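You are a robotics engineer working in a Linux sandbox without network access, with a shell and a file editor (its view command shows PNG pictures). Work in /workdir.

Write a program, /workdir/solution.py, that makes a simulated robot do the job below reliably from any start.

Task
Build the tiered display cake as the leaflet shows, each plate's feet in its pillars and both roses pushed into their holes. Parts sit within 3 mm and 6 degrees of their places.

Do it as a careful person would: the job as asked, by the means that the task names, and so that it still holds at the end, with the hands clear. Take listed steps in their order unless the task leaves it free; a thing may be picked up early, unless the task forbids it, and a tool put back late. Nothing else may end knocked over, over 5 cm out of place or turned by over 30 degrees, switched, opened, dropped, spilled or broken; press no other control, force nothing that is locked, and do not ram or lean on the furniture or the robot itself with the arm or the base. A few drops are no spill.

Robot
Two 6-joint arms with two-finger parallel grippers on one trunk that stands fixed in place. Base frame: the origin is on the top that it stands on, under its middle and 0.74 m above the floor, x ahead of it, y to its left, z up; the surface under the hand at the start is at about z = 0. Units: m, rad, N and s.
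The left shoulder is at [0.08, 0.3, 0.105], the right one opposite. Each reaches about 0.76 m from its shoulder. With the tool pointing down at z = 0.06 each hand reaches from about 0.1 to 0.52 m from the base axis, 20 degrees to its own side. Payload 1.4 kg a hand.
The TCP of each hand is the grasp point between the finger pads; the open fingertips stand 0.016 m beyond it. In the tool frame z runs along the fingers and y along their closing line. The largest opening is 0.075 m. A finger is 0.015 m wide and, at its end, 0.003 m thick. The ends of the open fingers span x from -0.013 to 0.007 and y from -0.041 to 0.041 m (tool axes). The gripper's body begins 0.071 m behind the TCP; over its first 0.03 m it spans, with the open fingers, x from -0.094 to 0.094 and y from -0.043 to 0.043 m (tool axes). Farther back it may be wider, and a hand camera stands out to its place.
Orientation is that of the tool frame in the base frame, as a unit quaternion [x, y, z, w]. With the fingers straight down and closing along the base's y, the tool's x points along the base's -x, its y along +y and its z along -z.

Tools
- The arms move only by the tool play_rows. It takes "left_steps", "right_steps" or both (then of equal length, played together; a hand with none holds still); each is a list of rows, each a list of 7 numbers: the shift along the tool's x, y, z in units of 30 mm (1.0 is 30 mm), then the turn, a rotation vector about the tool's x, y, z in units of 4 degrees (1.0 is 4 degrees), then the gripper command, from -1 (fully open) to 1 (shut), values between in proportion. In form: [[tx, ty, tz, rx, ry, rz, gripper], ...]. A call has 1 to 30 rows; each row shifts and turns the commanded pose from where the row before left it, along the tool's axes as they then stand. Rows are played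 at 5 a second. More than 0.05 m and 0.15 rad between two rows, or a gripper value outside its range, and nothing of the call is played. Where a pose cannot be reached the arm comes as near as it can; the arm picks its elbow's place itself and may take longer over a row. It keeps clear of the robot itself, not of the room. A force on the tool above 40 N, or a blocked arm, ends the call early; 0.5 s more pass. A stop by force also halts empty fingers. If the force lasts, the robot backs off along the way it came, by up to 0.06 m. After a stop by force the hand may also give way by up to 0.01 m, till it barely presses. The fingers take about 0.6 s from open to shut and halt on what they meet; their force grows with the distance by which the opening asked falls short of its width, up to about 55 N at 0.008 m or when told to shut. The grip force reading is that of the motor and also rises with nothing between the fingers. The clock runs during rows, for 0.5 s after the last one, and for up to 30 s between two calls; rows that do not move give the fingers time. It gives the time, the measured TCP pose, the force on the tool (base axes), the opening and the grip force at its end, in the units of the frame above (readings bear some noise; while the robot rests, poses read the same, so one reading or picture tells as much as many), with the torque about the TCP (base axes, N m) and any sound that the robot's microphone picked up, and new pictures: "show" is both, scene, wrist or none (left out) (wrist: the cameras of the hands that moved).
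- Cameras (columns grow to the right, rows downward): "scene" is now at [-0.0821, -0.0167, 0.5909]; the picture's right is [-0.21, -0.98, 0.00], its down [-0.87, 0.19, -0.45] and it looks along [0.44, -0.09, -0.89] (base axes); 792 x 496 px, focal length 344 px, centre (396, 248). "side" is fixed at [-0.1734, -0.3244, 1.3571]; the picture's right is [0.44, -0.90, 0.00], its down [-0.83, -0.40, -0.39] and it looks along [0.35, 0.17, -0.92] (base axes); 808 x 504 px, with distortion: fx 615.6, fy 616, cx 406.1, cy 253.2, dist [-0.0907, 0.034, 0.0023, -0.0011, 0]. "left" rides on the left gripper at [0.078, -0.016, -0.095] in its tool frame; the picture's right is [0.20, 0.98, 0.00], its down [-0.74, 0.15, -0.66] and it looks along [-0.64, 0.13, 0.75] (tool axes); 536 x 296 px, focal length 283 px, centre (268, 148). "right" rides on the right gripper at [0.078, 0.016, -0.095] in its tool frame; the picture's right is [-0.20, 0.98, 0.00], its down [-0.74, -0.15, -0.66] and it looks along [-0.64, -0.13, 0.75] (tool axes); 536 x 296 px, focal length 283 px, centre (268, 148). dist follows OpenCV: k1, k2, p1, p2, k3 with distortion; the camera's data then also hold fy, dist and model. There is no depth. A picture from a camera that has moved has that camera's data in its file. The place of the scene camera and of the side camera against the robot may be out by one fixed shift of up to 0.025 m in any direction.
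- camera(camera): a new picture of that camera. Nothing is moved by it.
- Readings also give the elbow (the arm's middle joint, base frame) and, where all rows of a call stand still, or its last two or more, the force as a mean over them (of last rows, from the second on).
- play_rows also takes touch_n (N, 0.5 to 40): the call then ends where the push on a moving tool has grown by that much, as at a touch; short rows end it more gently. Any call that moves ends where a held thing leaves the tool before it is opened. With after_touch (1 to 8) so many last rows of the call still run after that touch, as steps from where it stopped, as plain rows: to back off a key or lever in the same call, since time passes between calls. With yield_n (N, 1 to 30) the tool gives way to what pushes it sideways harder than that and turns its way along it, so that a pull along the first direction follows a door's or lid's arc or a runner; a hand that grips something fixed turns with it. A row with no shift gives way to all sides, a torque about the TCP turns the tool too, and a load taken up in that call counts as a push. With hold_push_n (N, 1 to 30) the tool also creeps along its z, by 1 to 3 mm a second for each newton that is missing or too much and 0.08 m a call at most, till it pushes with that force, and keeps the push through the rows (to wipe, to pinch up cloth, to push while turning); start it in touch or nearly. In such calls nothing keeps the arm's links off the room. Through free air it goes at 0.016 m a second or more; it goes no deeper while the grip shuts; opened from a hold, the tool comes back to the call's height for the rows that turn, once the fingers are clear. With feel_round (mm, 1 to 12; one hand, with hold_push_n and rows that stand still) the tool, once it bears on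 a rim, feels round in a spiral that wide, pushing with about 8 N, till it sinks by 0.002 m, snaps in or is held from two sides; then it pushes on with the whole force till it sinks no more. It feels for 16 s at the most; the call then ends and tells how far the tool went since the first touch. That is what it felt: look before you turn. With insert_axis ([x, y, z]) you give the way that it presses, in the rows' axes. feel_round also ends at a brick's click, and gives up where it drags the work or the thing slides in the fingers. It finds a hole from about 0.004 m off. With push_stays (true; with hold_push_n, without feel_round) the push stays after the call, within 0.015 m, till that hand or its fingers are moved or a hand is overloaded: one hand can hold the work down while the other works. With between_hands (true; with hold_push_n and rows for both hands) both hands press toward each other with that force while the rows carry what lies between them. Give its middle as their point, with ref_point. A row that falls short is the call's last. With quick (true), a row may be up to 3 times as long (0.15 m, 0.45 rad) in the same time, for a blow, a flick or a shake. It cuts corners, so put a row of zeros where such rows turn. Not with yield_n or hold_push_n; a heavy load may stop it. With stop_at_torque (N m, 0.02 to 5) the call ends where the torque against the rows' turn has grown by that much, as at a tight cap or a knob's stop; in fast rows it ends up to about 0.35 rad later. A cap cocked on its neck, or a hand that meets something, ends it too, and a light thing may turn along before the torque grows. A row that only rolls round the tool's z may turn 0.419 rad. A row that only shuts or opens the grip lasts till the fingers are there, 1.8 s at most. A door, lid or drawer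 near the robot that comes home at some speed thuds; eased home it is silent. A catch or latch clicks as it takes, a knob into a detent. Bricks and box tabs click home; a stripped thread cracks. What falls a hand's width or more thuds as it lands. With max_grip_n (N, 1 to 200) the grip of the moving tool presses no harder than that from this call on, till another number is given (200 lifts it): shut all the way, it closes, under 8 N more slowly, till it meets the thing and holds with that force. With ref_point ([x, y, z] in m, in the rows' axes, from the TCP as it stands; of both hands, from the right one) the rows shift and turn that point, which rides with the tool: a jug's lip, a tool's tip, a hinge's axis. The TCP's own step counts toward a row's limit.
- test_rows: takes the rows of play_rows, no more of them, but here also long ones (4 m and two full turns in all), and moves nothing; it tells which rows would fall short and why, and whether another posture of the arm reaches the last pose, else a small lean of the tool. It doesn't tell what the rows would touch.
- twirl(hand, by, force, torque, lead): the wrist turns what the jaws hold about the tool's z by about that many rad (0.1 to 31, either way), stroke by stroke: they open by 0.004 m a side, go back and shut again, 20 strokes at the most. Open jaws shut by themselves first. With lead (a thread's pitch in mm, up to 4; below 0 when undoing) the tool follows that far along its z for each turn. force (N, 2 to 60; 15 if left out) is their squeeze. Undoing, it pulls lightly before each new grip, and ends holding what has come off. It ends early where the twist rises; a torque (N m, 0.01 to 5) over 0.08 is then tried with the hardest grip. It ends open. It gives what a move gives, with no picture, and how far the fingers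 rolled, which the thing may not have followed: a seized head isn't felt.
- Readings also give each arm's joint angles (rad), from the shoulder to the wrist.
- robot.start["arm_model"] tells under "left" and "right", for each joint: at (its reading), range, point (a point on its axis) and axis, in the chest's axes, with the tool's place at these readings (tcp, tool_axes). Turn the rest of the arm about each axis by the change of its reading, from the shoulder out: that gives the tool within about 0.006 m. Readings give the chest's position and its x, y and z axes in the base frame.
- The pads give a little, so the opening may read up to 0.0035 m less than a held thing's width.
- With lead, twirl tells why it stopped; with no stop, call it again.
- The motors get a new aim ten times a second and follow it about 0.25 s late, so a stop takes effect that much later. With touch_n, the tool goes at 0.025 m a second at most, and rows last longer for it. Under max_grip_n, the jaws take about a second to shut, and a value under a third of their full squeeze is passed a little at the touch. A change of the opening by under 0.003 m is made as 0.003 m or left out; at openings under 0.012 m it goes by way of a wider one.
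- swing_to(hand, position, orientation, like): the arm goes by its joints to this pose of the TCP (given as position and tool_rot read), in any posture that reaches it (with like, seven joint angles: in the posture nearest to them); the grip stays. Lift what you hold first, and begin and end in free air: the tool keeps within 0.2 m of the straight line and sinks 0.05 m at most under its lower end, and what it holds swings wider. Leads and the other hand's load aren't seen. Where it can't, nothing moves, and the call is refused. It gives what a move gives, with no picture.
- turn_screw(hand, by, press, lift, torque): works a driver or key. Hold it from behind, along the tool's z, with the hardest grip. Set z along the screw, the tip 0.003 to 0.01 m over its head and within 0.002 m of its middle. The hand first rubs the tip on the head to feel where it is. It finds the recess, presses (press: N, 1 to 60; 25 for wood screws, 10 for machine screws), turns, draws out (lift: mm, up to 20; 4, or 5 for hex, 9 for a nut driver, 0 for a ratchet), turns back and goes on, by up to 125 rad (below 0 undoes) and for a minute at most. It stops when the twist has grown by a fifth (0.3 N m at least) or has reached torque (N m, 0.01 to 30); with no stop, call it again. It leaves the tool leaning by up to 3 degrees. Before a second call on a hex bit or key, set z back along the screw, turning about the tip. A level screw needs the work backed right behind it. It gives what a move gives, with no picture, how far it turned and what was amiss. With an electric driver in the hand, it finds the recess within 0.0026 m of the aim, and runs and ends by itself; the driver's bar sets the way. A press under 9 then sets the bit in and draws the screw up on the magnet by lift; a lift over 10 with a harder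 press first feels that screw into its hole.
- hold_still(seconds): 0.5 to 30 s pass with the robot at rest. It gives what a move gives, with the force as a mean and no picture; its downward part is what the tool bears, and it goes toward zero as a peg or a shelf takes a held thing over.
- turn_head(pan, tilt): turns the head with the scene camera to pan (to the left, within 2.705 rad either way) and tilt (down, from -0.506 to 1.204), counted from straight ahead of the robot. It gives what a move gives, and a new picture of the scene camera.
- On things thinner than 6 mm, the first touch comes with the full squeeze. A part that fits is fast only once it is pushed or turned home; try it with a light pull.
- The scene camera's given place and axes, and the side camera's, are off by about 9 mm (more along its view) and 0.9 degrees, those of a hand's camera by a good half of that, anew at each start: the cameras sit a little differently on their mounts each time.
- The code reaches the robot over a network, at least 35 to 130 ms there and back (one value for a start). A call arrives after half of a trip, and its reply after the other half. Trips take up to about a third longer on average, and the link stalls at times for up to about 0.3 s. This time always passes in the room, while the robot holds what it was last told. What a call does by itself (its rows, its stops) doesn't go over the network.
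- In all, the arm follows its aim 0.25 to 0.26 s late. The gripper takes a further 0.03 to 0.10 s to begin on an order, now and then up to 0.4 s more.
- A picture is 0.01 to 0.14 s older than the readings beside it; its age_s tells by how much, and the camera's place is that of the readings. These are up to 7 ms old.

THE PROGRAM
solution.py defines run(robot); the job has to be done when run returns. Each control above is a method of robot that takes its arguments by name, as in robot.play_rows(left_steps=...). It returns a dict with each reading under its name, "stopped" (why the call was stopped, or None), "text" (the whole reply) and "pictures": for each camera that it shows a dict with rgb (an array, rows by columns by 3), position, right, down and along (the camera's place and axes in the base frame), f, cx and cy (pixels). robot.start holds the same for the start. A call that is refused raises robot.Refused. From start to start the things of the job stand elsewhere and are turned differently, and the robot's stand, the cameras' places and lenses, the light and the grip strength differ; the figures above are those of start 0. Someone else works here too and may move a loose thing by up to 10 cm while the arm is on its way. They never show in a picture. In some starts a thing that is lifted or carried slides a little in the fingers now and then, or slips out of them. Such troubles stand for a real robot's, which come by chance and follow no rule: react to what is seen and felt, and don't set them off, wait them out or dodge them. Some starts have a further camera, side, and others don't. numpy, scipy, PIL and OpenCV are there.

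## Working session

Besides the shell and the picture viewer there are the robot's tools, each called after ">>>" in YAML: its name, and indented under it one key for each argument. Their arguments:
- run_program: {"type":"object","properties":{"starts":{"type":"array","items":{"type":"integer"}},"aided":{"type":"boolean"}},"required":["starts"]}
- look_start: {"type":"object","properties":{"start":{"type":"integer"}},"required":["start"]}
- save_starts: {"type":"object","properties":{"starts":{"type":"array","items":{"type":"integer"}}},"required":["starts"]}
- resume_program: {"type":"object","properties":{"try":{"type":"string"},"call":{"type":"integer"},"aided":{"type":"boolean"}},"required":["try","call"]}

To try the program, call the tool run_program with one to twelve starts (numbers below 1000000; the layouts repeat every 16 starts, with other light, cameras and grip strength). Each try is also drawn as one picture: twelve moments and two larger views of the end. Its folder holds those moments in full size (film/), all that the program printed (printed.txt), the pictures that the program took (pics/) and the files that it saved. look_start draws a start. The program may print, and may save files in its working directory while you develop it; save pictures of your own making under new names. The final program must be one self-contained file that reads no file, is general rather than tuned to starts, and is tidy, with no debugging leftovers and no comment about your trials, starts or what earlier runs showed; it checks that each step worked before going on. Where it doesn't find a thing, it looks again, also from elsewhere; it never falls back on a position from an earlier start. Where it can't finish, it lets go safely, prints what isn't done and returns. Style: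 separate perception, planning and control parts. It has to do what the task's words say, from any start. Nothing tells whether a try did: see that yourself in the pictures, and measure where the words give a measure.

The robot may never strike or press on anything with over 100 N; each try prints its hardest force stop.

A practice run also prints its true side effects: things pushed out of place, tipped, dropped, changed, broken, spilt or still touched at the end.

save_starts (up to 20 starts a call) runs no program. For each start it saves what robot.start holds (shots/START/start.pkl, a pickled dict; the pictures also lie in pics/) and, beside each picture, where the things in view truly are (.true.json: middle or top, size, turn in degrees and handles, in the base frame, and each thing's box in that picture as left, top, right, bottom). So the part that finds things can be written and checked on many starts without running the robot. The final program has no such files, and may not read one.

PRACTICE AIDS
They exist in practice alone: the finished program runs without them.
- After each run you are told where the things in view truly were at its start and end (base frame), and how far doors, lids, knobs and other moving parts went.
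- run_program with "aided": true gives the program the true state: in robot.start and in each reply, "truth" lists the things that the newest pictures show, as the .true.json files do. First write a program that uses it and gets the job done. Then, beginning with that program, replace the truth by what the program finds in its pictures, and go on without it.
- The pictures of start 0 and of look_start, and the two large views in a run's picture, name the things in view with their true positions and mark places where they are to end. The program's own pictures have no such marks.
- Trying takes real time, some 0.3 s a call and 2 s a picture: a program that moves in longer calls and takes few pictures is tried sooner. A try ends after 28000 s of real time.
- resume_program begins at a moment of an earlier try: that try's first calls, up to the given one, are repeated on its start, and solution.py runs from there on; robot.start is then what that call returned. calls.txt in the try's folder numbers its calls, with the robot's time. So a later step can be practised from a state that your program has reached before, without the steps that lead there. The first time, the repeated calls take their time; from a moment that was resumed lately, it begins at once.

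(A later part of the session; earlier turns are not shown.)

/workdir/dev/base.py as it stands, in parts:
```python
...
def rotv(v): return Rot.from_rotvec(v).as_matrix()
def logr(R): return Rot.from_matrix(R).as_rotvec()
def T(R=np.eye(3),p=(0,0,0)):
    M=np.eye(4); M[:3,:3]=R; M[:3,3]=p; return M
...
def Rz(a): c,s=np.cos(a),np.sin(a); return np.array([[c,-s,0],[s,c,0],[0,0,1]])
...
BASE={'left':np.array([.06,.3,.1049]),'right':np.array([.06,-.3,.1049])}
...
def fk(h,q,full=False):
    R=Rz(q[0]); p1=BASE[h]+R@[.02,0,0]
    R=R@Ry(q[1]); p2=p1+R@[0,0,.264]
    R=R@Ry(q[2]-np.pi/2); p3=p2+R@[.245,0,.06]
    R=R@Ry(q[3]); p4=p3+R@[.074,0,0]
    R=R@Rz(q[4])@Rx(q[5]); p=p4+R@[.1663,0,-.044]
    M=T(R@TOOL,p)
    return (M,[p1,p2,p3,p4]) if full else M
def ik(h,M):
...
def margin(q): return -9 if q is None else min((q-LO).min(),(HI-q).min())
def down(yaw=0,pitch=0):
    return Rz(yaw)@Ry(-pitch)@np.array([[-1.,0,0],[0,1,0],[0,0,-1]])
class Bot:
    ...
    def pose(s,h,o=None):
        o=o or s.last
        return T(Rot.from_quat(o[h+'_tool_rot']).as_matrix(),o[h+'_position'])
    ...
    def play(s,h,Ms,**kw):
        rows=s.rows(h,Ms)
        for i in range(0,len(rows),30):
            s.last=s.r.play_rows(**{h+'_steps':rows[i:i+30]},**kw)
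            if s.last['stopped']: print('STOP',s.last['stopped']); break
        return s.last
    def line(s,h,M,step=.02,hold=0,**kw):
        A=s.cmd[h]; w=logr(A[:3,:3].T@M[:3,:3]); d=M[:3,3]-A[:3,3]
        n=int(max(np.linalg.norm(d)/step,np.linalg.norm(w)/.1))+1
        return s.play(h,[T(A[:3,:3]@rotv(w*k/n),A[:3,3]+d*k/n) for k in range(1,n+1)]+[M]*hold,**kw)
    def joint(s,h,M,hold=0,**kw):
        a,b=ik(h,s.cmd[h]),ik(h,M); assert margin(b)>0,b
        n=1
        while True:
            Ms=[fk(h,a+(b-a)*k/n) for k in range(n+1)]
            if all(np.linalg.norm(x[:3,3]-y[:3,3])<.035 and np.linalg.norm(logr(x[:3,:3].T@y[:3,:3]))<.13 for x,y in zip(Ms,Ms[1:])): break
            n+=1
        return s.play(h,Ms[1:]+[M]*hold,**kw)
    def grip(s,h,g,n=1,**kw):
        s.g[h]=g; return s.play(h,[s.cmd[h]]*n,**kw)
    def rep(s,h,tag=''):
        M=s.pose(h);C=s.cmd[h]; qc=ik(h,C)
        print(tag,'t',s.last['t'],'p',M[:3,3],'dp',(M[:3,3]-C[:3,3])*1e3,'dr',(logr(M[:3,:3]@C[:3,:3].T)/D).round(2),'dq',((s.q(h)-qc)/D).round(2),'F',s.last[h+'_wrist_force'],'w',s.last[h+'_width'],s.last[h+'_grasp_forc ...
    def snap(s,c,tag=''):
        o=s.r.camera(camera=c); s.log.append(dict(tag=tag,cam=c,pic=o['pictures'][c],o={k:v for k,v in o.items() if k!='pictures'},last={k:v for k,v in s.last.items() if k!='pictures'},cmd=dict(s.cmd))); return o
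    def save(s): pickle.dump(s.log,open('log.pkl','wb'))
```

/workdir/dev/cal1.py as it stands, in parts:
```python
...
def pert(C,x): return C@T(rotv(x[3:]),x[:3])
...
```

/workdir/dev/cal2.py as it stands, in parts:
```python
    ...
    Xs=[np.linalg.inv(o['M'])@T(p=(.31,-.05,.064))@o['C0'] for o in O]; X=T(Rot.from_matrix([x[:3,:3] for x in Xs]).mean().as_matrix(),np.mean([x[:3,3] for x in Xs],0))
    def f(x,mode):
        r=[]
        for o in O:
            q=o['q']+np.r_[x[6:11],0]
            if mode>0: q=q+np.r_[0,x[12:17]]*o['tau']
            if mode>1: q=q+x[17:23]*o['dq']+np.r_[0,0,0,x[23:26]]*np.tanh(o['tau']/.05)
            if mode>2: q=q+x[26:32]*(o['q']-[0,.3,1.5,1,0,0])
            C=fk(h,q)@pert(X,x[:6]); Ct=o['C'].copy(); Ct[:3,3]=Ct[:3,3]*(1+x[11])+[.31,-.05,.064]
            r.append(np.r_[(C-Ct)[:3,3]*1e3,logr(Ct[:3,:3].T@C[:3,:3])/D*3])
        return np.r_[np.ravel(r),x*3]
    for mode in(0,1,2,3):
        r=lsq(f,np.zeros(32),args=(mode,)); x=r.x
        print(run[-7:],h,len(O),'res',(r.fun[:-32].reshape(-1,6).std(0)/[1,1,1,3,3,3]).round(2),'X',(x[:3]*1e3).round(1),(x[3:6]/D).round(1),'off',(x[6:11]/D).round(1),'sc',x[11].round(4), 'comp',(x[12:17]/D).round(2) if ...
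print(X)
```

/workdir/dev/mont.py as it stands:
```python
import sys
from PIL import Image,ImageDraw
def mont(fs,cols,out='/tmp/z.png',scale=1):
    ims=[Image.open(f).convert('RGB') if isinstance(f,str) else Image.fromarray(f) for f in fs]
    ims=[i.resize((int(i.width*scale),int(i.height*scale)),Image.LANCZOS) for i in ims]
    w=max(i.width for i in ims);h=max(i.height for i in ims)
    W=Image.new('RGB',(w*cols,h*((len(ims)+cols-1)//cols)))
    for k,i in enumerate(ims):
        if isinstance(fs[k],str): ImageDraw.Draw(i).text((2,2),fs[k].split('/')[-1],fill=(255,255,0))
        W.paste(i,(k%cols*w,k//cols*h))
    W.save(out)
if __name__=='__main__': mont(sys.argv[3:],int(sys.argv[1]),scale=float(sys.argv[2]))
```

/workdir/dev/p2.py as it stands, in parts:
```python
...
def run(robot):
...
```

```bash
cd /workdir; python3 - <<'E'
src=open('dev/cal2.py').read()
src=src[:src.index('    def f(x,mode)')]+'''
    def f(x,mode):
        r=[]
        for o in O:
            q=o['q']+np.r_[x[6:11],0]
            if mode>1: q=q+np.r_[0,x[12:17]]*o['tau']
            if mode>2: q=q+x[17:23]*o['dq']+np.r_[0,0,0,x[23:26]]*np.tanh(o['tau']/.05)
            if mode>3: q=q+x[26:32]*(o['q']-[0,.3,1.5,1,0,0])
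            C=T(rotv([x[35],x[36],0]) if mode else np.eye(3),x[32:35])@fk(h,q)@pert(X,x[:6]); Ct=o['C'].copy(); Ct[:3,3]=Ct[:3,3]*(1+x[11])+[.31,-.05,.064]
            r.append(np.r_[(C-Ct)[:3,3]*1e3,logr(Ct[:3,:3].T@C[:3,:3])/D*3])
        return np.r_[np.ravel(r),x*3]
    for mode in(0,1,2,3,4):
        r=lsq(f,np.zeros(37),args=(mode,)); x=r.x
        print(run[-2:],h,len(O),'res',(r.fun[:-37].reshape(-1,6).std(0)/[1,1,1,3,3,3]).round(2),'X',(x[:3]*1e3).round(1),(x[3:6]/D).round(1),'off',(x[6:11]/D).round(1),'B',(x[32:35]*1e3).round(1),(x[35:]/D).round(1),'sc',x[11].round(4), (x[12:17]/D).round(2) if mode in(2,3) else '',(x[17:23].round(2),(x[23:26]/D).round(2)) if mode==3 else '',x[26:32].round(3) if mode>3 else '')
'''
exec(src)
E
```

```text
t7 left 28 res [0.87 0.67 0.92 0.21 0.24 0.15] X [  2.6  -3.4 -11.8] [-0.1 -0.2  1. ] off [-0.3  0.4  0.5 -2.2  1.5] B [-8.9 -0.6  4. ] [0. 0.] sc -0.0062   
t7 left 28 res [0.72 0.54 0.4  0.19 0.18 0.11] X [  2.2  -3.  -12.5] [-0.1  0.1  0.7] off [-0.4  0.1  0.3 -2.1  0.8] B [-5.4  2.7 -1.5] [ 0.8 -0.6] sc -0.0041   
t7 left 28 res [0.71 0.46 0.4  0.19 0.16 0.1 ] X [  2.1  -2.7 -13.2] [-0.   0.   0.7] off [-0.4 -0.5  0.  -1.8  0.8] B [-4.6  1.6 -3.6] [ 0.7 -0.7] sc -0.0015 [ 0.07  0.02  0.54  0.24 -2.7 ]  
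t7 left 28 res [0.63 0.44 0.41 0.17 0.14 0.11] X [  2.1  -2.7 -13.2] [-0.   0.   0.7] off [-0.4 -0.4 -0.2 -1.7  0.8] B [-4.6  1.7 -3.7] [ 0.7 -0.7] sc -0.0021 [ 0.07  0.04  0.6   0.39 -3.2 ] (array([ 0.27,  0.03,  0.01,  0.01, -0.06,  0.11]), array([-0.1 , -0.02,  0.01])) 
t7 left 28 res [0.64 0.43 0.36 0.14 0.14 0.11] X [  2.   -0.8 -11.8] [-0.   0.   0.7] off [-0.7 -1.2  1.2 -1.5  0.8] B [-1.7 -2.2 -7.4] [ 0.6 -0.8] sc -0.021   [-0.006 -0.012 -0.019 -0.021  0.022 -0.   ]
t7 right 32 res [0.7  0.62 0.61 0.18 0.2  0.14] X [-0.2  0.  -1.6] [-0.   0.5 -0.4] off [-0.7 -0.   0.3 -4.1  1. ] B [-17.6   1.2   1.8] [0. 0.] sc -0.0043   
t7 right 32 res [0.6  0.58 0.36 0.14 0.16 0.15] X [-0.   0.2 -2.4] [-0.1  0.4 -0.2] off [-0.6  0.   0.2 -4.   1.5] B [-15.5  -0.8  -0.8] [-0.4 -0.4] sc 0.0008   
t7 right 32 res [0.62 0.53 0.3  0.13 0.16 0.14] X [-0.  -0.  -2.6] [-0.1  0.4 -0.2] off [-0.6 -0.   1.2 -4.   1.5] B [-13.7   0.9   0.8] [ 0.  -0.8] sc 0.003 [ 0.05 -0.14  0.25  0.77  2.18]  
t7 right 32 res [0.5  0.5  0.27 0.12 0.14 0.14] X [-0.   0.3 -3.2] [-0.1  0.4 -0.3] off [-0.7 -0.2  1.4 -3.9  1.5] B [-14.1   1.   -0.7] [-0.1 -0.6] sc 0.0046 [ 0.05 -0.21  0.24 -0.02 -2.99] (array([ 0.35,  0.04, -0.07, -0.07,  0.01, -0.09]), array([0.07, 0.1 , 0.29])) 
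t7 right 32 res [0.47 0.46 0.28 0.11 0.13 0.1 ] X [-0.1  0.4 -5.8] [-0.   0.4 -0.3] off [-0.3 -4.3  1.1 -3.6  1.5] B [-14.6   0.7  -0.3] [ 0.3 -1.2] sc 0.0185   [-0.009 -0.079  0.011  0.011  0.01  -0.   ]
10 left 28 res [0.9  0.62 1.12 0.2  0.24 0.19] X [3.4 0.4 3.3] [-0.2 -0.   0.6] off [-0.5  0.5  0.7 -4.7  2.6] B [-18.8  -2.1   6.2] [0. 0.] sc 0.0032   
10 left 28 res [0.69 0.54 0.43 0.15 0.21 0.16] X [3.  0.5 3.4] [-0.1  0.2  0.2] off [-0.6  0.2  0.4 -4.4  1.9] B [-14.6   1.6  -0. ] [ 0.9 -0.6] sc 0.0023   
10 left 28 res [0.71 0.51 0.43 0.15 0.19 0.15] X [3.  0.6 2.9] [-0.1  0.2  0.2] off [-0.6 -0.1 -0.5 -4.3  1.9] B [-14.1   0.8  -0.4] [ 0.7 -0.8] sc 0.0049 [ 0.05  0.17  0.13  0.41 -4.45]  
10 left 28 res [0.6  0.53 0.45 0.14 0.17 0.13] X [3.  0.3 3.3] [-0.1  0.2  0.2] off [-0.6  0.2  0.  -4.4  1.9] B [-13.2  -0.2   1.5] [ 0.4 -1. ] sc 0.0034 [ 0.06  0.11  0.25  0.71 -2.08] (array([ 0.34,  0.03,  0.04,  0.05, -0.05,  0.1 ]), array([-0.01,  0.05, -0.07])) 
10 left 28 res [0.58 0.51 0.39 0.13 0.15 0.15] X [3.  1.3 4. ] [0.  0.3 0.3] off [-0.4 -1.5  2.7 -4.6  1.9] B [-11.5  -2.8  -1.9] [ 0.6 -0.9] sc -0.009   [ 0.003 -0.021 -0.013 -0.009  0.035 -0.002]
10 right 22 res [0.64 0.68 0.45 0.15 0.23 0.16] X [8.4 0.3 4.7] [-0.2 -0.3 -0.1] off [ 0.3  0.1  0.4  0.2 -2.1] B [1.  3.  1.3] [0. 0.] sc -0.0027   
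10 right 22 res [0.63 0.68 0.38 0.14 0.23 0.15] X [8.4 0.3 4.5] [-0.2 -0.3 -0. ] off [ 0.3  0.1  0.3  0.3 -1.9] B [ 2.   2.2 -0.2] [-0.2 -0.2] sc -0.0015   
10 right 22 res [0.69 0.65 0.32 0.12 0.21 0.14] X [ 8.4 -0.5  5.6] [-0.2 -0.3  0. ] off [ 0.3  0.4  1.   0.1 -1.8] B [3.5 3.1 2.4] [ 0.2 -0.7] sc -0.003 [ 0.01 -0.09  0.46  0.92  3.24]  
10 right 22 res [0.66 0.64 0.3  0.11 0.2  0.14] X [ 8.4 -0.5  6.3] [-0.2 -0.3  0. ] off [ 0.3  0.3  1.2  0.  -1.8] B [3.5 3.1 2.1] [ 0.1 -0.6] sc -0.0068 [ 0.01 -0.13  0.33  0.56 -0.24] (array([ 0.21,  0.08, -0.01, -0.03, -0.01, -0.13]), array([0.07, 0.05, 0.2 ])) 
10 right 22 res [0.64 0.62 0.28 0.11 0.19 0.14] X [8.3 0.4 7. ] [-0.2 -0.3  0. ] off [ 0.7  1.8  0.4  0.1 -1.8] B [4.5 4.2 1.1] [ 0.3 -0.8] sc -0.0169   [-0.009  0.018 -0.01  -0.003 -0.012 -0.001]
11 left 28 res [1.01 0.59 1.27 0.21 0.16 0.17] X [-1.   2.3 -5.2] [-0.2 -0.7  1.1] off [ 0.2  0.4  0.5 -1.3  0.3] B [-6.2 -1.2  2.1] [0. 0.] sc -0.0034   
11 left 28 res [0.77 0.54 0.42 0.14 0.14 0.14] X [-1.4  2.6 -6.2] [-0.3 -0.4  0.7] off [ 0.1  0.4  0.4 -1.2 -0.6] B [-1.   2.4 -2.7] [ 0.7 -1. ] sc 0.0017   
11 left 28 res [0.75 0.54 0.42 0.13 0.14 0.14] X [-1.5  2.8 -6.9] [-0.3 -0.4  0.7] off [ 0.1 -0.  -0.7 -0.9 -0.6] B [-0.6  1.7 -4.2] [ 0.6 -1. ] sc 0.0049 [0.06 0.19 0.05 0.02 1.4 ]  
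11 left 28 res [0.64 0.53 0.36 0.12 0.13 0.13] X [-1.5  2.4 -6.3] [-0.3 -0.4  0.7] off [ 0.1  0.2 -0.6 -0.9 -0.6] B [-0.1  0.6 -2.6] [ 0.2 -1.2] sc 0.0026 [ 0.07  0.19  0.23  0.32 -3.08] (array([ 0.27,  0.05,  0.  , -0.03,  0.03,  0.24]), array([-0.03,  0.02,  0.31])) 
11 left 28 res [0.63 0.5  0.34 0.1  0.13 0.13] X [-1.5  4.5 -6.2] [-0.3 -0.4  0.7] off [-0.4 -3.   2.  -0.6 -0.6] B [ 2.9 -3.2 -6.6] [-0.  -1.5] sc -0.0111   [-0.009 -0.053 -0.015 -0.017  0.013 -0.001]
11 right 24 res [0.8  0.54 0.86 0.23 0.24 0.19] X [-2.3 -2.4 -4.1] [-0.5 -0.3 -0.2] off [-0.2  0.3  0.3 -0.5  0.2] B [-2.4  0.2 -0. ] [0. 0.] sc -0.0151   
11 right 24 res [0.62 0.56 0.52 0.12 0.12 0.14] X [-2.3 -2.4 -5.8] [-0.5 -0.5 -0.1] off [-0.2  0.5  0.2 -0.3  1. ] B [ 1.5 -2.7 -4. ] [-0.5 -0.8] sc -0.0055   
11 right 24 res [0.63 0.54 0.51 0.12 0.12 0.14] X [-2.2 -2.7 -5.9] [-0.5 -0.5 -0. ] off [-0.2  0.5 -0.2 -0.3  1. ] B [ 2.1 -2.2 -2.9] [-0.3 -1. ] sc -0.0029 [0.03 0.09 0.1  0.39 2.28]  
11 right 24 res [0.54 0.42 0.46 0.1  0.11 0.11] X [-2.3 -2.7 -5.8] [-0.4 -0.5 -0.1] off [-0.2  0.5 -0.4 -0.3  1. ] B [ 1.8 -2.3 -3.4] [-0.4 -1. ] sc -0.004 [ 0.03  0.12 -0.1  -0.25 -1.57] (array([ 0.29,  0.06,  0.09,  0.07, -0.04,  0.17]), array([0.12, 0.12, 0.22])) 
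11 right 24 res [0.52 0.43 0.43 0.08 0.11 0.11] X [-2.3 -2.6 -5.5] [-0.4 -0.5 -0.1] off [-0.1  2.3 -1.2 -0.2  1. ] B [ 1.8 -1.8 -3.4] [-0.3 -1. ] sc -0.0076   [-0.003  0.027 -0.003 -0.002  0.026 -0.001]
```

```bash
cd /workdir; cat > dev/p3.py <<'E'
def camT(p): return T(Rot.from_matrix(np.c_[p['right'],p['down'],p['along']]).as_matrix(),p['position'])
def run(robot):
    b=Bot(robot)
    park={h:T(down(s*.3,45*D),(.25,s*.38,.27)) for h,s in(('left',1),('right',-1))}
    for h in BASE: b.joint(h,park[h])
    b.snap('scene','park')
    h='left'
    def view(h,R,p,tag,up=.16):
        b.joint(h,T(R,(p[0],p[1],up))); b.line(h,T(R,p),hold=2); b.snap(h,tag); b.line(h,T(R,(p[0],p[1],up)))
    view(h,down(40*D,42*D),(.24,.453,.03),'rose')
    view(h,down(40*D,42*D),(.262,.472,.045),'rose')
    view(h,down(-20*D,-35*D),(.215,.183,.04),'short',.09)
    view(h,down(-20*D,-35*D),(.201,.188,.03),'short',.09)
    b.joint(h,T(down(-20*D,0),(.25,.2,.13)))
    view(h,down(-15*D,42*D),(.42,.203,.055),'tall')
    b.joint(h,T(down(-60*D,50*D),(.25,.05,.25)))
    h='right'
    view(h,down(-50*D,48*D),(.235,-.235,.035),'mid')
    view(h,down(-50*D,48*D),(.21,-.205,.035),'mid')
    for yaw,pit,roll in((30,50,0),(30,90,0),(30,90,90),(30,90,-90)):
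        b.joint(h,T(down(yaw*D,pit*D)@Rz(roll*D),(.42,-.06,.24)),hold=2); b.snap('left','grip'); b.snap('scene','grip')
    b.save()
E
cat dev/base.py dev/p3.py > solution.py; cat > dev/dry.py <<'E'
import pickle,sys
exec(open('/workdir/solution.py').read())
class R:
    start=pickle.load(open('/workdir/shots/7/start.pkl','rb'))
    def play_rows(s,**k): return s.start
    def camera(s,**k): return s.start
import os; os.chdir('/tmp'); run(R()); print('ok')
E
python3 dev/dry.py
```

```text
Traceback (most recent call last):
  File "/workdir/dev/dry.py", line 7, in <module>
    import os; os.chdir('/tmp'); run(R()); print('ok')
                                 ~~~^^^^^
  File "<string>", line 92, in run
  File "<string>", line 89, in view
  File "<string>", line 66, in joint
AssertionError: [-0.5267  0.4153  1.7375  1.5923 -0.1015 -0.146 ]
```

```bash
cd /workdir; python3 - <<'E'
exec(open('/workdir/dev/base.py').read())
rs=np.arange(.05,.76,.05)
print('z   ',*['%9.2f'%r for r in rs])
for z in(.01,.04,.07,.1,.13,.16,.19,.22,.25,.28,.31):
    row=[]
    for r in rs:
        ok=[p for p in range(-80,110) if margin(ik('left',T(down(0,p*D),(.06+r,.3,z))))>.02]
        row.append('%4d..%3d'%(min(ok),max(ok)) if ok else '    -    ')
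    print('%.2f'%z,*row)
E
```

```text
z         0.05      0.10      0.15      0.20      0.25      0.30      0.35      0.40      0.45      0.50      0.55      0.60      0.65      0.70      0.75
0.01  -80.. 27  -75.. 38  -59.. 49  -47.. 51  -38.. 56  -29.. 65  -21.. 77  -12.. 80   -3.. 84    8.. 88   19.. 93   30.. 99   42..106   55..109   72..109
0.04  -80.. 31  -65.. 41  -50.. 52  -40.. 61  -32.. 63  -24.. 70  -17.. 82   -9.. 84    0.. 87   10.. 91   21.. 96   32..101   44..108   57..109   73..109
0.07  -68.. 31  -49.. 45  -40.. 55  -32.. 67  -25.. 70  -19.. 75  -12.. 87   -5.. 89    3.. 91   13.. 94   24.. 99   35..104   46..109   58..109   75..109
0.10  -17.. 31  -29.. 50  -27.. 59  -23.. 70  -18.. 77  -13.. 81   -7.. 92   -1.. 93    7.. 95   16.. 98   27..102   38..106   49..109   61..109   77..109
0.13   24.. 31   -8.. 50  -14.. 63  -13.. 74  -11.. 84   -7.. 87   -2.. 98    4.. 98   11.. 99   20..102   30..105   41..109   51..109   63..109   79..109
0.16     -        9.. 50   -1.. 68   -4.. 78   -3.. 92    0.. 94    4..103    9..102   15..103   24..105   34..108   44..109   55..109   66..109   82..109
0.19     -       22.. 50   10.. 73    5.. 83    5.. 99    6..100    9..108   14..107   20..107   28..109   38..109   48..109   58..109   70..109   86..109
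0.22     -       31.. 50   20.. 75   14.. 89   12..106   13..108   15..109   19..109   25..109   33..109   42..109   52..109   62..109   73..109   90..109
0.25     -       39.. 50   28.. 75   22.. 95   19..109   19..109   21..109   25..109   30..109   38..109   47..109   56..109   66..109   77..109   95..109
0.28     -       45.. 50   35.. 75   29..101   26..109   26..109   27..109   30..109   36..109   43..109   52..109   60..109   70..109   82..109  101..109
0.31     -         -       42.. 75   36..109   33..109   32..109   33..109   36..109   41..109   49..109   57..109   65..109   75..109   87..109     -    
```

```bash
cd /workdir; sed -i 's/-35\*D/-29*D/g' dev/p3.py; cat dev/base.py dev/p3.py > solution.py; python3 dev/dry.py
```

```text
Traceback (most recent call last):
  File "/workdir/dev/dry.py", line 7, in <module>
    import os; os.chdir('/tmp'); run(R()); print('ok')
                                 ~~~^^^^^
  File "<string>", line 98, in run
  File "<string>", line 89, in view
  File "<string>", line 66, in joint
AssertionError: [ 0.8751 -0.3025  2.0353  1.6018 -0.8206  1.832 ]
```

```bash
cd /workdir; sed -i "s/view(h,down(-50\*D,48\*D),(.235,-.235,.035),'mid')/view(h,down(-25*D,48*D),(.195,-.255,.035),'mid',.14)/; s/view(h,down(-50\*D,48\*D),(.21,-.205,.035),'mid')/view(h,down(25*D,48*D),(.195,-.345,.035),'mid',.14); b.joint(h,T(down(10*D,40*D),(.25,-.42,.17))); view(h,down(45*D,48*D),(.395,-.375,.035),'top',.16) if 0 else view(h,down(65*D,48*D),(.425,-.385,.035),'top',.11); b.joint(h,T(down(10*D,40*D),(.35,-.42,.2)))/" dev/p3.py; cat dev/base.py dev/p3.py > solution.py; python3 dev/dry.py
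```

```text
ok
```

>>> run_program:
  starts: [7]
  aided: true

```text
start 7: the program ran to its end; ended at 70 s after 51 calls; force stops 0; side effects: none; picture: runs/005_start7/film.png
truly, at the start (base frame, m): middle cake tier middle [0.29, -0.3, 0.063], turned -90.0 degrees; top cake tier middle [0.455, -0.305, 0.06], turned -90.0 degrees; tall pillar middle [0.421, 0.132, 0.032], turned 97.0 degrees; short pillar middle [0.201, 0.188, 0.009], turned 178.0 degrees; tall pillar middle [0.156, 0.184, 0.032], turned -37.0 degrees; short pillar middle [0.148, 0.28, 0.009], turned -130.0 degrees; tall pillar middle [0.421, 0.295, 0.011], turned -104.0 degrees; short pillar middle [0.438, 0.342, 0.009], turned 163.0 degrees; tall pillar middle [0.425, 0.201, 0.032], turned 160.0 degrees; short pillar middle [0.168, 0.109, 0.009], turned -86.0 degrees; pink sugar rose middle [0.249, 0.461, 0.019], turned -154.0 degrees; red sugar rose middle [0.406, 0.269, 0.013], turned -156.0 degrees; leaflet middle [0.59, 0.172, 0.133], turned -84.0 degrees; bottom cake tier middle [0.31, -0.05, 0.032], turned -90.0 degrees
truly, at the end (base frame, m): middle cake tier middle [0.29, -0.3, 0.063], turned -90.0 degrees; top cake tier middle [0.455, -0.305, 0.06], turned -90.0 degrees; tall pillar middle [0.421, 0.132, 0.032], turned 97.0 degrees; short pillar middle [0.201, 0.188, 0.009], turned 178.0 degrees; tall pillar middle [0.156, 0.184, 0.032], turned -37.0 degrees; short pillar middle [0.148, 0.28, 0.009], turned -130.0 degrees; tall pillar middle [0.421, 0.295, 0.011], turned -104.0 degrees; short pillar middle [0.438, 0.342, 0.009], turned 163.0 degrees; tall pillar middle [0.425, 0.201, 0.032], turned 160.0 degrees; short pillar middle [0.168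, 0.109, 0.009], turned -86.0 degrees; pink sugar rose middle [0.249, 0.461, 0.019], turned -154.0 degrees; red sugar rose middle [0.406, 0.269, 0.013], turned -156.0 degrees; bottom cake tier middle [0.31, -0.05, 0.032], turned -90.0 degrees; leaflet middle [0.59, 0.172, 0.133], turned -84.0 degrees
```

```bash
cd /workdir; python3 dev/mont.py 3 1 $(ls runs/005_start7/pics/*{left,right}.png | grep -v 000_ | sort)
```

```text
(no output)
```

View /tmp/z.png

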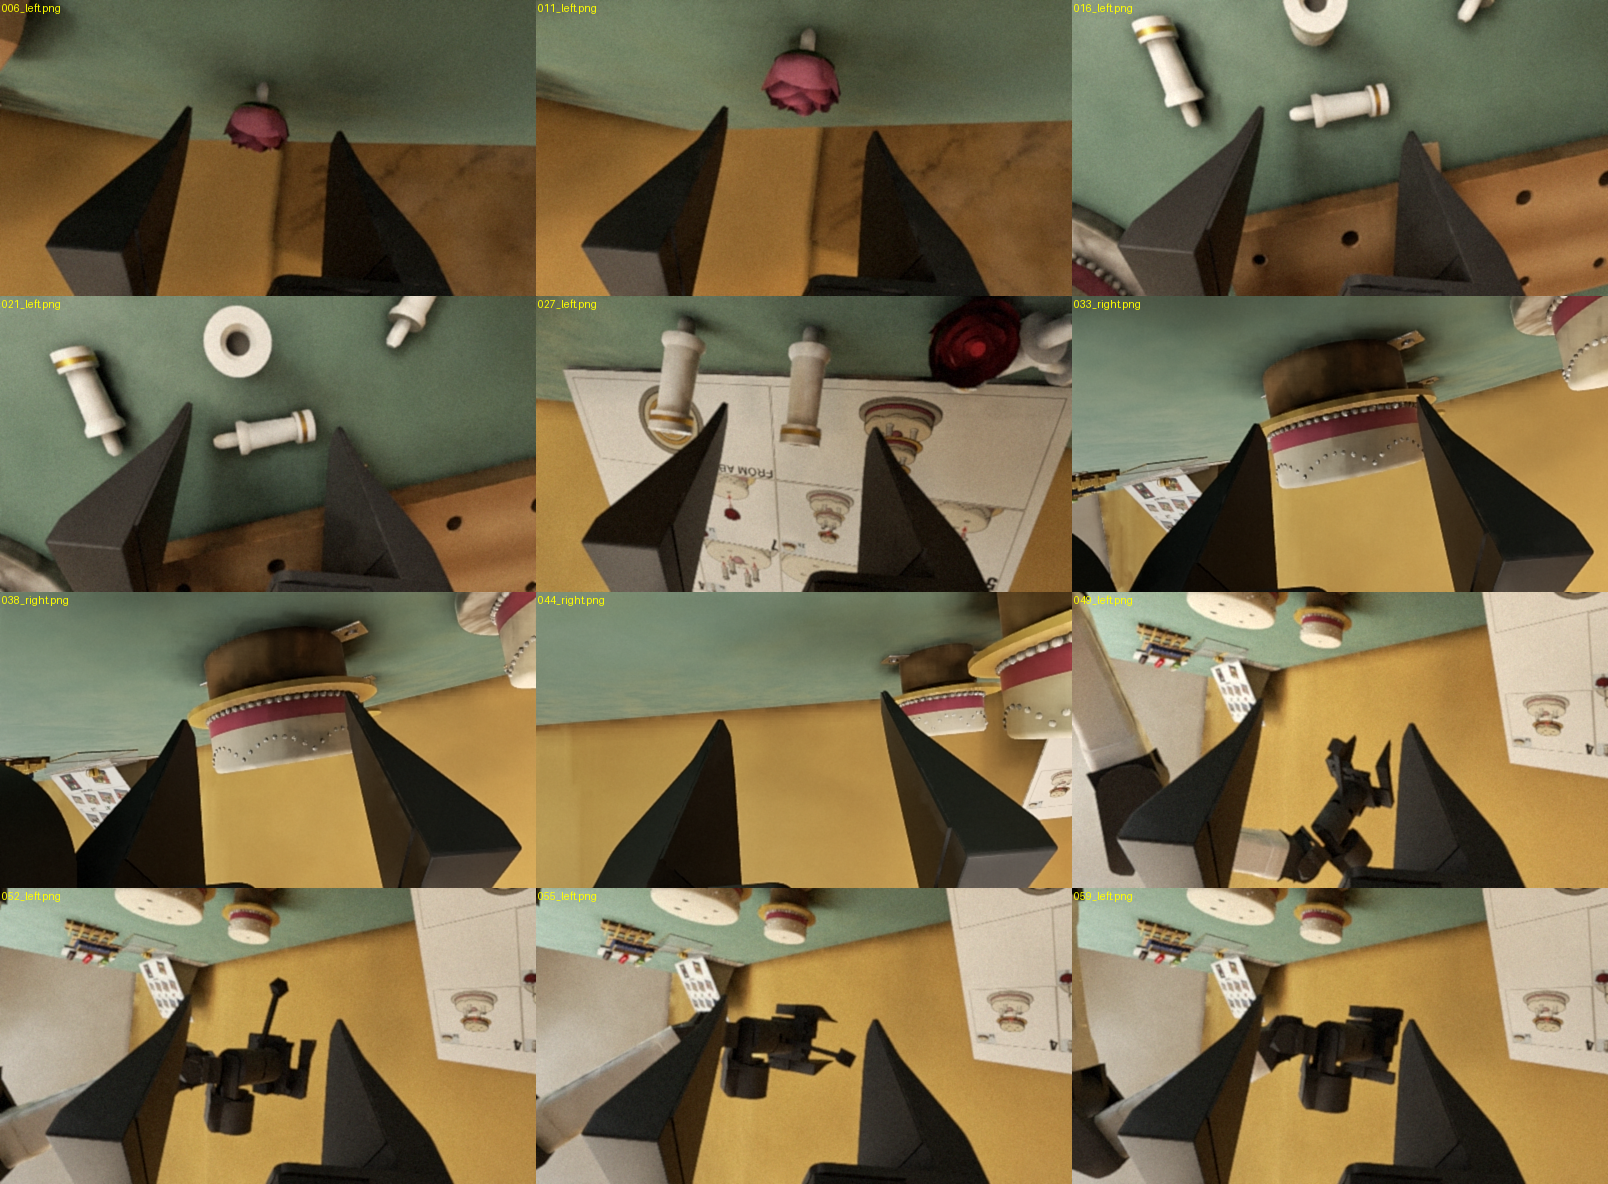

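```bash
cd /workdir; python3 - <<'E'
from PIL import Image
P='runs/005_start7/pics/'
W=Image.new('RGB',(1600,1120))
def c(f,box,s,at,g=1):
    im=Image.open(P+f).crop(box); W.paste(im.resize((im.width*s,im.height*s),Image.BICUBIC).point(lambda v:255*(v/255)**g),at)
c('021_left.png',(200,0,330,170),5,(0,0))
c('011_left.png',(220,20,320,120),5,(650,0),.8)
c('027_left.png',(235,20,310,160),6,(1150,0),.8)
c('038_right.png',(180,30,305,150),4,(650,500),.7)
c('021_left.png',(40,40,140,170),2,(0,850))
W.save('/tmp/z.png')
E
```

```text
(no output)
```

View /tmp/z.png

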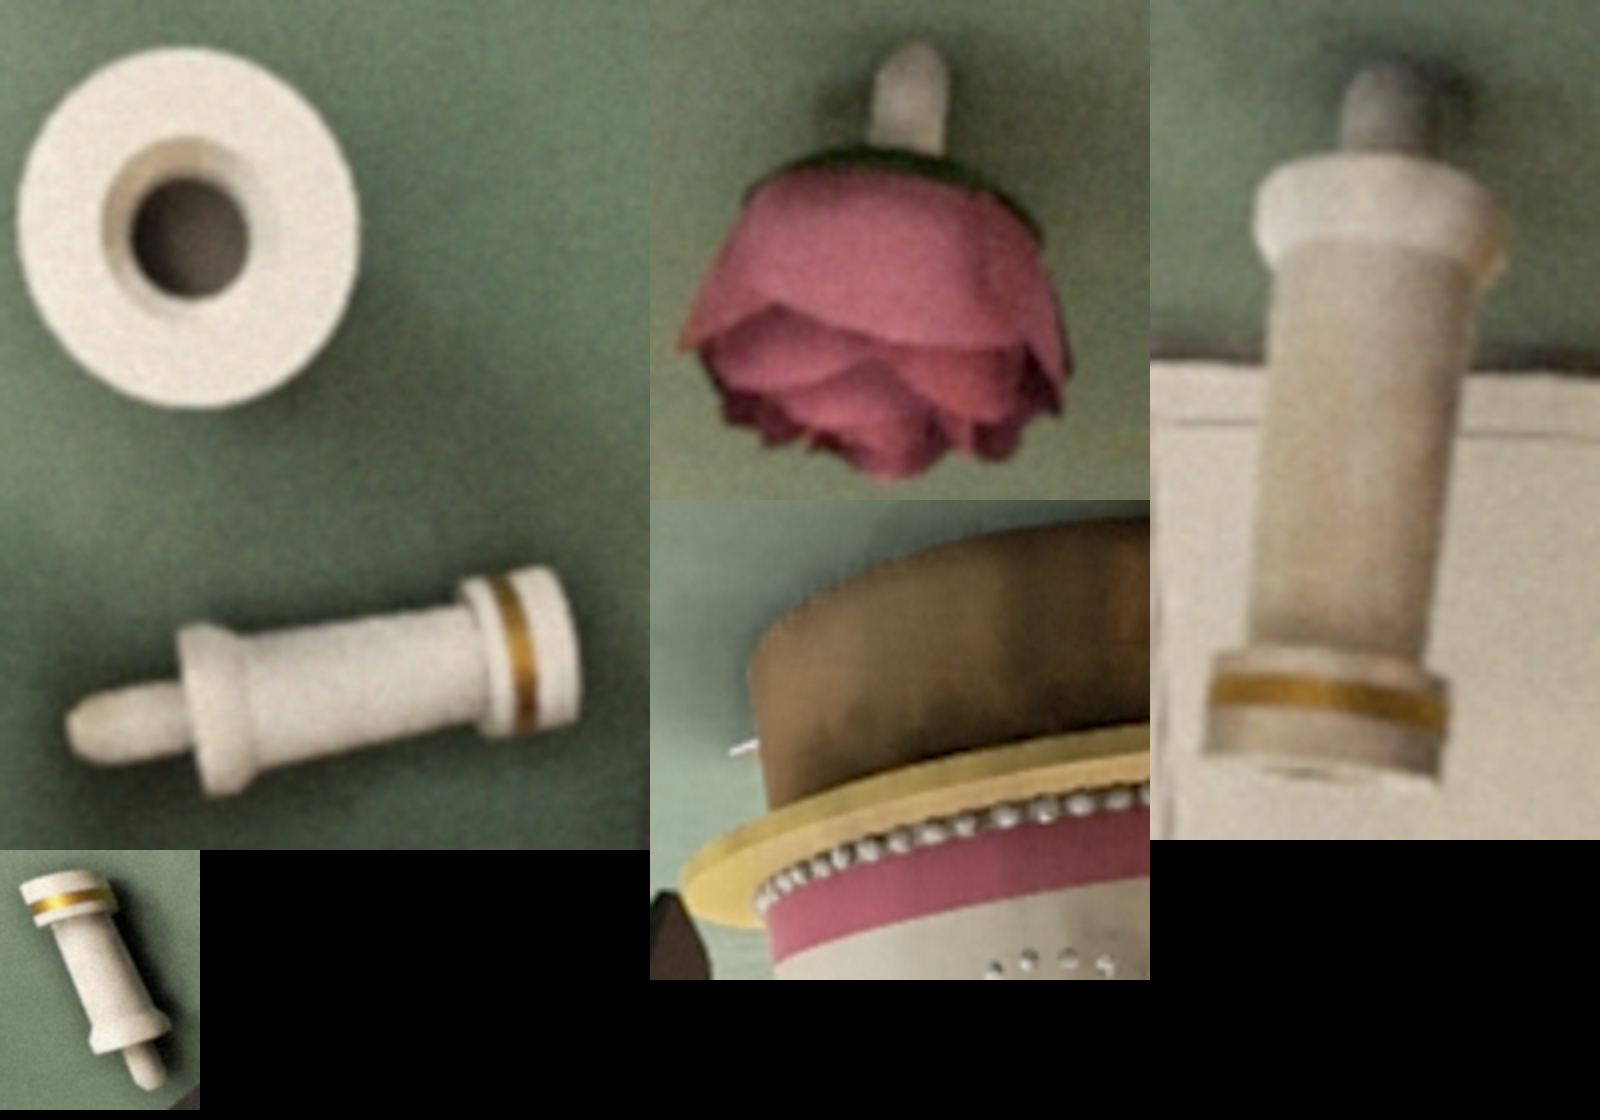

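```bash
cd /workdir; cat > dev/p4.py <<'E'
def camT(p): return T(Rot.from_matrix(np.c_[p['right'],p['down'],p['along']]).as_matrix(),p['position'])
def run(robot):
    b=Bot(robot)
    park={h:T(down(s*.3,45*D),(.25,s*.38,.27)) for h,s in(('left',1),('right',-1))}
    for h in BASE: b.joint(h,park[h])
    for h,s in(('left',1),('right',-1)):
        b.joint(h,T(down(-s*50*D,0),(.29,-.05+s*.03,.1)),hold=1)
        for g in(-1,-.5,0,.5,1,-1):
            b.grip(h,g,3); b.snap(h,'fing')
        b.joint(h,park[h])
    b.joint('left',T(down(-80*D,50*D),(.37,.0,.25)))
    h='right'
    for yaw,pit,roll,p in((10,90,0,(.39,-.04,.21)),(10,90,0,(.46,-.13,.2)),(10,90,90,(.42,-.1,.2)),(10,0+25,0,(.37,-.16,.16))):
        b.joint(h,T(down(yaw*D,pit*D)@Rz(roll*D),p),hold=2); b.snap('left','grip'); b.snap('scene','grip')
        b.grip(h,1,3); b.snap('left','grip'); b.grip(h,-1)
    b.joint('left',park['left'])
    M=T(down(0,20*D),(.3,-.5,.12))
    o=robot.swing_to(hand=h,position=list(M[:3,3]),orientation=list(Rot.from_matrix(M[:3,:3]).as_quat())); print(o['text'][:60],o['stopped']); b.last=o; b.cmd[h]=M; b.rep(h,'swing')
    b.grip(h,1,3); b.rep(h,'still')
    print(robot.test_rows(right_steps=[[0,0,1,0,0,0,1]]))
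    M=T(down(0,20*D),(.3,-.5,.03)); b.line(h,M)
    for i in range(14):
        M=M.copy(); M[2,3]-=.005; b.line(h,M,hold=3); b.rep(h,'press'); print(b.last['right_mean force'],b.last['right_moment'])
    M=T(down(0,20*D),(.3,-.5,.05)); b.line(h,M); b.rep(h,'up')
    M=T(down(0,20*D),(.3,-.5,-.02)); b.line(h,M,step=.004,touch_n=4); b.rep(h,'touch'); print(b.last['text'])
    b.play(h,[M]*3); b.rep(h,'still')
    b.cmd[h]=b.pose(h); M=T(down(0,20*D),(.3,-.5,.08)); b.line(h,M); b.rep(h,'up')
    b.save()
E
cat dev/base.py dev/p4.py > solution.py; sed -i 's/    def camera/    def swing_to(s,**k): return s.start\n    def test_rows(s,**k): s.start["right_mean force"]=0; return 0\n    def camera/' dev/dry.py; python3 dev/dry.py | tail -1
```

```text
ok
```

>>> run_program:
  starts: [7]
  aided: true

```text
start 7: the program ran to its end; ended at 98 s after 78 calls; force stops 1, the hardest at 42 N; side effects: none; picture: runs/006_start7/film.png
truly, at the start (base frame, m): middle cake tier middle [0.29, -0.3, 0.063], turned -90.0 degrees; top cake tier middle [0.455, -0.305, 0.06], turned -90.0 degrees; tall pillar middle [0.421, 0.132, 0.032], turned 97.0 degrees; short pillar middle [0.201, 0.188, 0.009], turned 178.0 degrees; tall pillar middle [0.156, 0.184, 0.032], turned -37.0 degrees; short pillar middle [0.148, 0.28, 0.009], turned -130.0 degrees; tall pillar middle [0.421, 0.295, 0.011], turned -104.0 degrees; short pillar middle [0.438, 0.342, 0.009], turned 163.0 degrees; tall pillar middle [0.425, 0.201, 0.032], turned 160.0 degrees; short pillar middle [0.168, 0.109, 0.009], turned -86.0 degrees; pink sugar rose middle [0.249, 0.461, 0.019], turned -154.0 degrees; red sugar rose middle [0.406, 0.269, 0.013], turned -156.0 degrees; leaflet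 middle [0.59, 0.172, 0.133], turned -84.0 degrees; bottom cake tier middle [0.31, -0.05, 0.032], turned -90.0 degrees
truly, at the end (base frame, m): middle cake tier middle [0.29, -0.3, 0.063], turned -90.0 degrees; top cake tier middle [0.455, -0.305, 0.06], turned -90.0 degrees; tall pillar middle [0.421, 0.132, 0.032], turned 97.0 degrees; short pillar middle [0.201, 0.188, 0.009], turned 178.0 degrees; tall pillar middle [0.156, 0.184, 0.032], turned -37.0 degrees; short pillar middle [0.148, 0.28, 0.009], turned -130.0 degrees; tall pillar middle [0.421, 0.295, 0.011], turned -104.0 degrees; short pillar middle [0.438, 0.342, 0.009], turned 163.0 degrees; tall pillar middle [0.425, 0.201, 0.032], turned 160.0 degrees; short pillar middle [0.168, 0.109, 0.009], turned -86.0 degrees; pink sugar rose middle [0.249, 0.461, 0.019], turned -154.0 degrees; red sugar rose middle [0.406, 0.269, 0.013], turned -156.0 degrees; long divider middle [0.237, -0.94, 0.017], turned -90.0 degrees; leaflet middle [0.59, 0.172, 0.133], turned -84.0 degrees; long divider middle [0.209, -0.94, 0.017], turned -90.0 degrees
.4 39.1] dr [-0.11 -0.62 -0.72] dq [-0.41 -5.35 -3.83  8.54  0.24  0.46] F [-8.3, 3.7, 32.0] w 0.0 35.3
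[-7.89, 3.96, 32.55] [0.04, -0.01, 0.11]
STOP stopped in row 3 (right hand): the force on the tool passed its limit at 42 N (the readings are from after the stop); the commanded pose is now the measured one
press t 92.1 p [ 0.2944 -0.4968  0.0136] dp [-5.6  3.2 48.6] dr [ 0.54  0.08 -1.07] dq [-0.41 -6.98 -4.62 11.87  0.24  0.75] F [-1.6, 0.4, 2.1] w 0.0 0.0
[-10.61, 5.67, 37.91] [0.07, 0.08, -0.04]
press t 93.5 p [ 0.2979 -0.4994  0.0129] dp [-2.1  0.6 52.9] dr [-0.07 -0.73 -0.94] dq [-0.41 -7.6  -4.8  11.7   0.24  0.63] F [-2.9, 0.9, 8.2] w 0.0 0.2
[-2.73, 0.76, 8.01] [-0.03, -0.11, 0.1]
up t 95.0 p [ 0.298  -0.4983  0.0884] dp [-2.   1.7 38.4] dr [ 0.27 -0.17 -0.88] dq [-0.18 -2.57 -6.17  8.55  0.13  0.86] F [-0.1, -0.1, -1.0] w 0.0 0.0
STOP stopped in row 3 (right hand): the force on the tool changed by as much as was asked; the commanded pose now lies on the row's line, as far along as the tool got
touch t 96.2 p [ 0.2982 -0.4982  0.0855] dp [ -1.8   1.8 105.5] dr [ 0.14 -0.28 -0.79] dq [ -0.13  -9.37 -15.27  24.45   0.13   0.75] F [0.2, -0.4, -1.4] w 0.0 0.1
t: 96.2
left_position: [0.2524, 0.3799, 0.2696]
left_tool_rot: [-0.134, 0.914, 0.056, 0.38]
left_wrist_force: [-0.7, -0.6, 0.4]
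left_moment: [0.01, 0.0, -0.03]
left_width: 0.075
left_grasp_force: 0.1
left_joint angles: [-0.464, -0.616, 0.0, 1.789, 1.187, 1.449, -0.124]
left_elbow: [-0.059, 0.241, 0.32]
right_position: [0.2982, -0.4982, 0.0855]
right_tool_rot: [0.007, 0.984, 0.0, 0.176]
right_wrist_force: [0.2, -0.4, -1.4]
right_moment: [0.0, 0.02, 0.0]
right_width: 0.0
right_grasp_force: 0.1
right_joint angles: [-0.73, 0.035, 0.0, 1.939, 0.899, 1.339, -0.684]
right_elbow: [0.0822, -0.3191, 0.3692]
right joints allow a turn about the tool's z of: [2.967, -1.396]
chest position: [-0.0, -0.0, 0.105]
chest axes: [[1.0, 0.0, 0.0], [0.0, 1.0, 0.0], [0.0, 0.0, 1.0]]
head pan, tilt: [0.168, 0.906]
stops so far: 1, the hardest at 42 N
stopped in row 3 (right hand): the force on the tool changed by as much as was asked; the commanded pose now lies on the row's line, as far along as the tool got
still t 97.3 p [ 0.2982 -0.4982  0.0855] dp [ -1.8   1.8 105.5] dr [ 0.14 -0.28 -0.79] dq [ -0.13  -9.37 -15.27  24.45   0.13   0.75] F [0.2, 0.0, -0.5] w 0.0 0.1
up t 98.1 p [ 0.2992 -0.4999  0.0828] dp [-0.8  0.1  2.8] dr [ 0.04 -0.04 -0.23] dq [-0.13 -0.29 -0.38  0.54 -0.04  0.12] F [-3.2, 2.3, -2.3] w 0.0 0.0
```

```bash
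cd /workdir; head -32 runs/006_start7/printed.txt | cut -c1-230; python3 - <<'E'
import pickle,sys,numpy as np
sys.path.insert(0,'dev'); from mont import mont
L=pickle.load(open('runs/006_start7/log.pkl','rb'))
mont([(255*(l['pic']['rgb']/255)**.6).astype('uint8') for l in L if l['tag']=='grip' and l['cam']=='left'],3)
E
```

```text
t: 71.6
left_position: [0.2522, 0.3801, 0.27]
left_tool_rot: None
swing t 71.6 p [ 0.3022 -0.5038  0.1232] dp [ 2.2 -3.8  3.2] dr [-1.24 -0.87 -0.22] dq [-0.01 -0.36 -0.14 -0.94 -0.33  0.06] F [0.4, 0.1, 1.0] w 0.075 0.0
still t 73.2 p [ 0.3012 -0.501   0.1214] dp [ 1.2 -1.   1.4] dr [-0.58 -0.28  0.01] dq [ 0.1  -0.19 -0.08 -0.37 -0.27  0.06] F [0.2, -0.7, 0.8] w 0.0 35.4
{'stopped': None, 'text': 'every row is in reach', 'every row is in reach': '', 'truth': [{'name': 'middle cake tier', 'centre': [0.29, -0.3, 0.063], 'size': [0.156, 0.156, 0.055], 'yaw': -90.0, 'tilt': 0, 'foot_top_z': [0.035, 0.
press t 76.2 p [ 0.2995 -0.5017  0.027 ] dp [-0.5 -1.7  2. ] dr [-0.11 -0.04 -0.02] dq [-0.18  0.01 -0.39  0.42  0.07 -0.28] F [0.5, 0.0, 0.6] w 0.0 34.9
[0.52, -0.59, 1.16] [-0.02, 0.07, 0.0]
press t 77.5 p [ 0.2995 -0.5009  0.022 ] dp [-0.5 -0.9  2. ] dr [-0.13 -0.04  0.09] dq [-0.18 -0.28 -0.19  0.4   0.07 -0.17] F [-1.2, 0.0, -0.4] w 0.0 35.6
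[-0.27, -0.49, 1.17] [-0.02, 0.03, 0.0]
press t 78.9 p [ 0.2999 -0.5009  0.0167] dp [-0.1 -0.9  1.7] dr [-0.23 -0.04 -0.04] dq [-0.13 -0.24 -0.09  0.15  0.07 -0.17] F [-0.6, 0.2, 0.2] w 0.0 34.9
[0.35, -0.42, 1.69] [-0.02, 0.03, 0.04]
press t 80.2 p [ 0.2996 -0.5008  0.0132] dp [-0.4 -0.8  3.2] dr [-0.11 -0.04 -0.02] dq [-0.18 -0.46 -0.31  0.53  0.07 -0.17] F [-1.3, 0.3, 2.6] w 0.0 35.7
[-0.65, -0.11, 2.73] [-0.07, -0.06, 0.03]
press t 81.6 p [ 0.2999 -0.5006  0.013 ] dp [-0.1 -0.6  8. ] dr [-0.09 -0.04 -0.13] dq [-0.13 -0.88 -0.98  1.72 -0.04 -0.05] F [-2.4, -0.8, 5.9] w 0.0 35.5
[-2.0, -0.34, 7.32] [-0.03, -0.17, 0.06]
press t 82.9 p [ 0.2997 -0.5009  0.0129] dp [-0.3 -0.9 12.9] dr [-0.09 -0.04 -0.13] dq [-0.18 -1.43 -1.62  2.86  0.07 -0.05] F [-2.3, 0.2, 11.3] w 0.0 35.9
[-2.08, 0.68, 12.29] [-0.09, -0.08, 0.05]
press t 84.3 p [ 0.2997 -0.5008  0.0127] dp [-0.3 -0.8 17.7] dr [-0.32 -0.39 -0.17] dq [-0.18 -2.29 -1.84  3.54  0.07  0.06] F [-4.4, 0.7, 13.3] w 0.0 35.5
[-2.88, 0.51, 14.12] [0.09, -0.02, 0.06]
press t 85.7 p [ 0.2994 -0.5008  0.0125] dp [-0.6 -0.8 22.5] dr [-0.3  -0.39 -0.29] dq [-0.18 -2.83 -2.44  4.74  0.07  0.06] F [-4.7, 2.9, 18.6] w 0.0 35.5
[-5.02, 2.41, 19.09] [-0.1, -0.09, 0.11]
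press t 87.0 p [ 0.2995 -0.5007  0.0123] dp [-0.5 -0.7 27.3] dr [-0.39 -0.51 -0.42] dq [-0.18 -3.63 -2.68  5.66 -0.04  0.23] F [-7.0, 1.4, 22.3] w 0.0 35.3
[-6.24, 2.02, 22.54] [-0.04, -0.17, 0.09]
press t 88.4 p [ 0.2993 -0.5009  0.0121] dp [-0.7 -0.9 32.1] dr [-0.5  -0.62 -0.44] dq [-0.3  -4.39 -3.07  6.64  0.07  0.23] F [-6.5, 3.6, 25.4] w 0.0 35.5
[-6.14, 3.08, 25.56] [0.08, 0.02, 0.08]
press t 89.7 p [ 0.2986 -0.5004  0.0093] dp [-1.4 -0.4 34.3] dr [-0.11 -0.51 -0.72] dq [-0.41 -4.65 -3.43  7.44  0.13  0.46] F [-8.0, 3.4, 27.3] w 0.0 35.5
[-7.61, 3.95, 28.94] [-0.07, -0.16, 0.13]
press t 91.1 p [ 0.2985 -0.5004  0.0091] dp [-1.5 -0.4 39.1] dr [-0.11 -0.62 -0.72] dq [-0.41 -5.35 -3.83  8.54  0.24  0.46] F [-8.3, 3.7, 32.0] w 0.0 35.3
[-7.89, 3.96, 32.55] [0.04, -0.01, 0.11]
STOP stopped in row 3 (right hand): the force on the tool passed its limit at 42 N (the readings are from after the stop); the commanded pose is now the measured one
press t 92.1 p [ 0.2944 -0.4968  0.0136] dp [-5.6  3.2 48.6] dr [ 0.54  0.08 -1.07] dq [-0.41 -6.98 -4.62 11.87  0.24  0.75] F [-1.6, 0.4, 2.1] w 0.0 0.0
```

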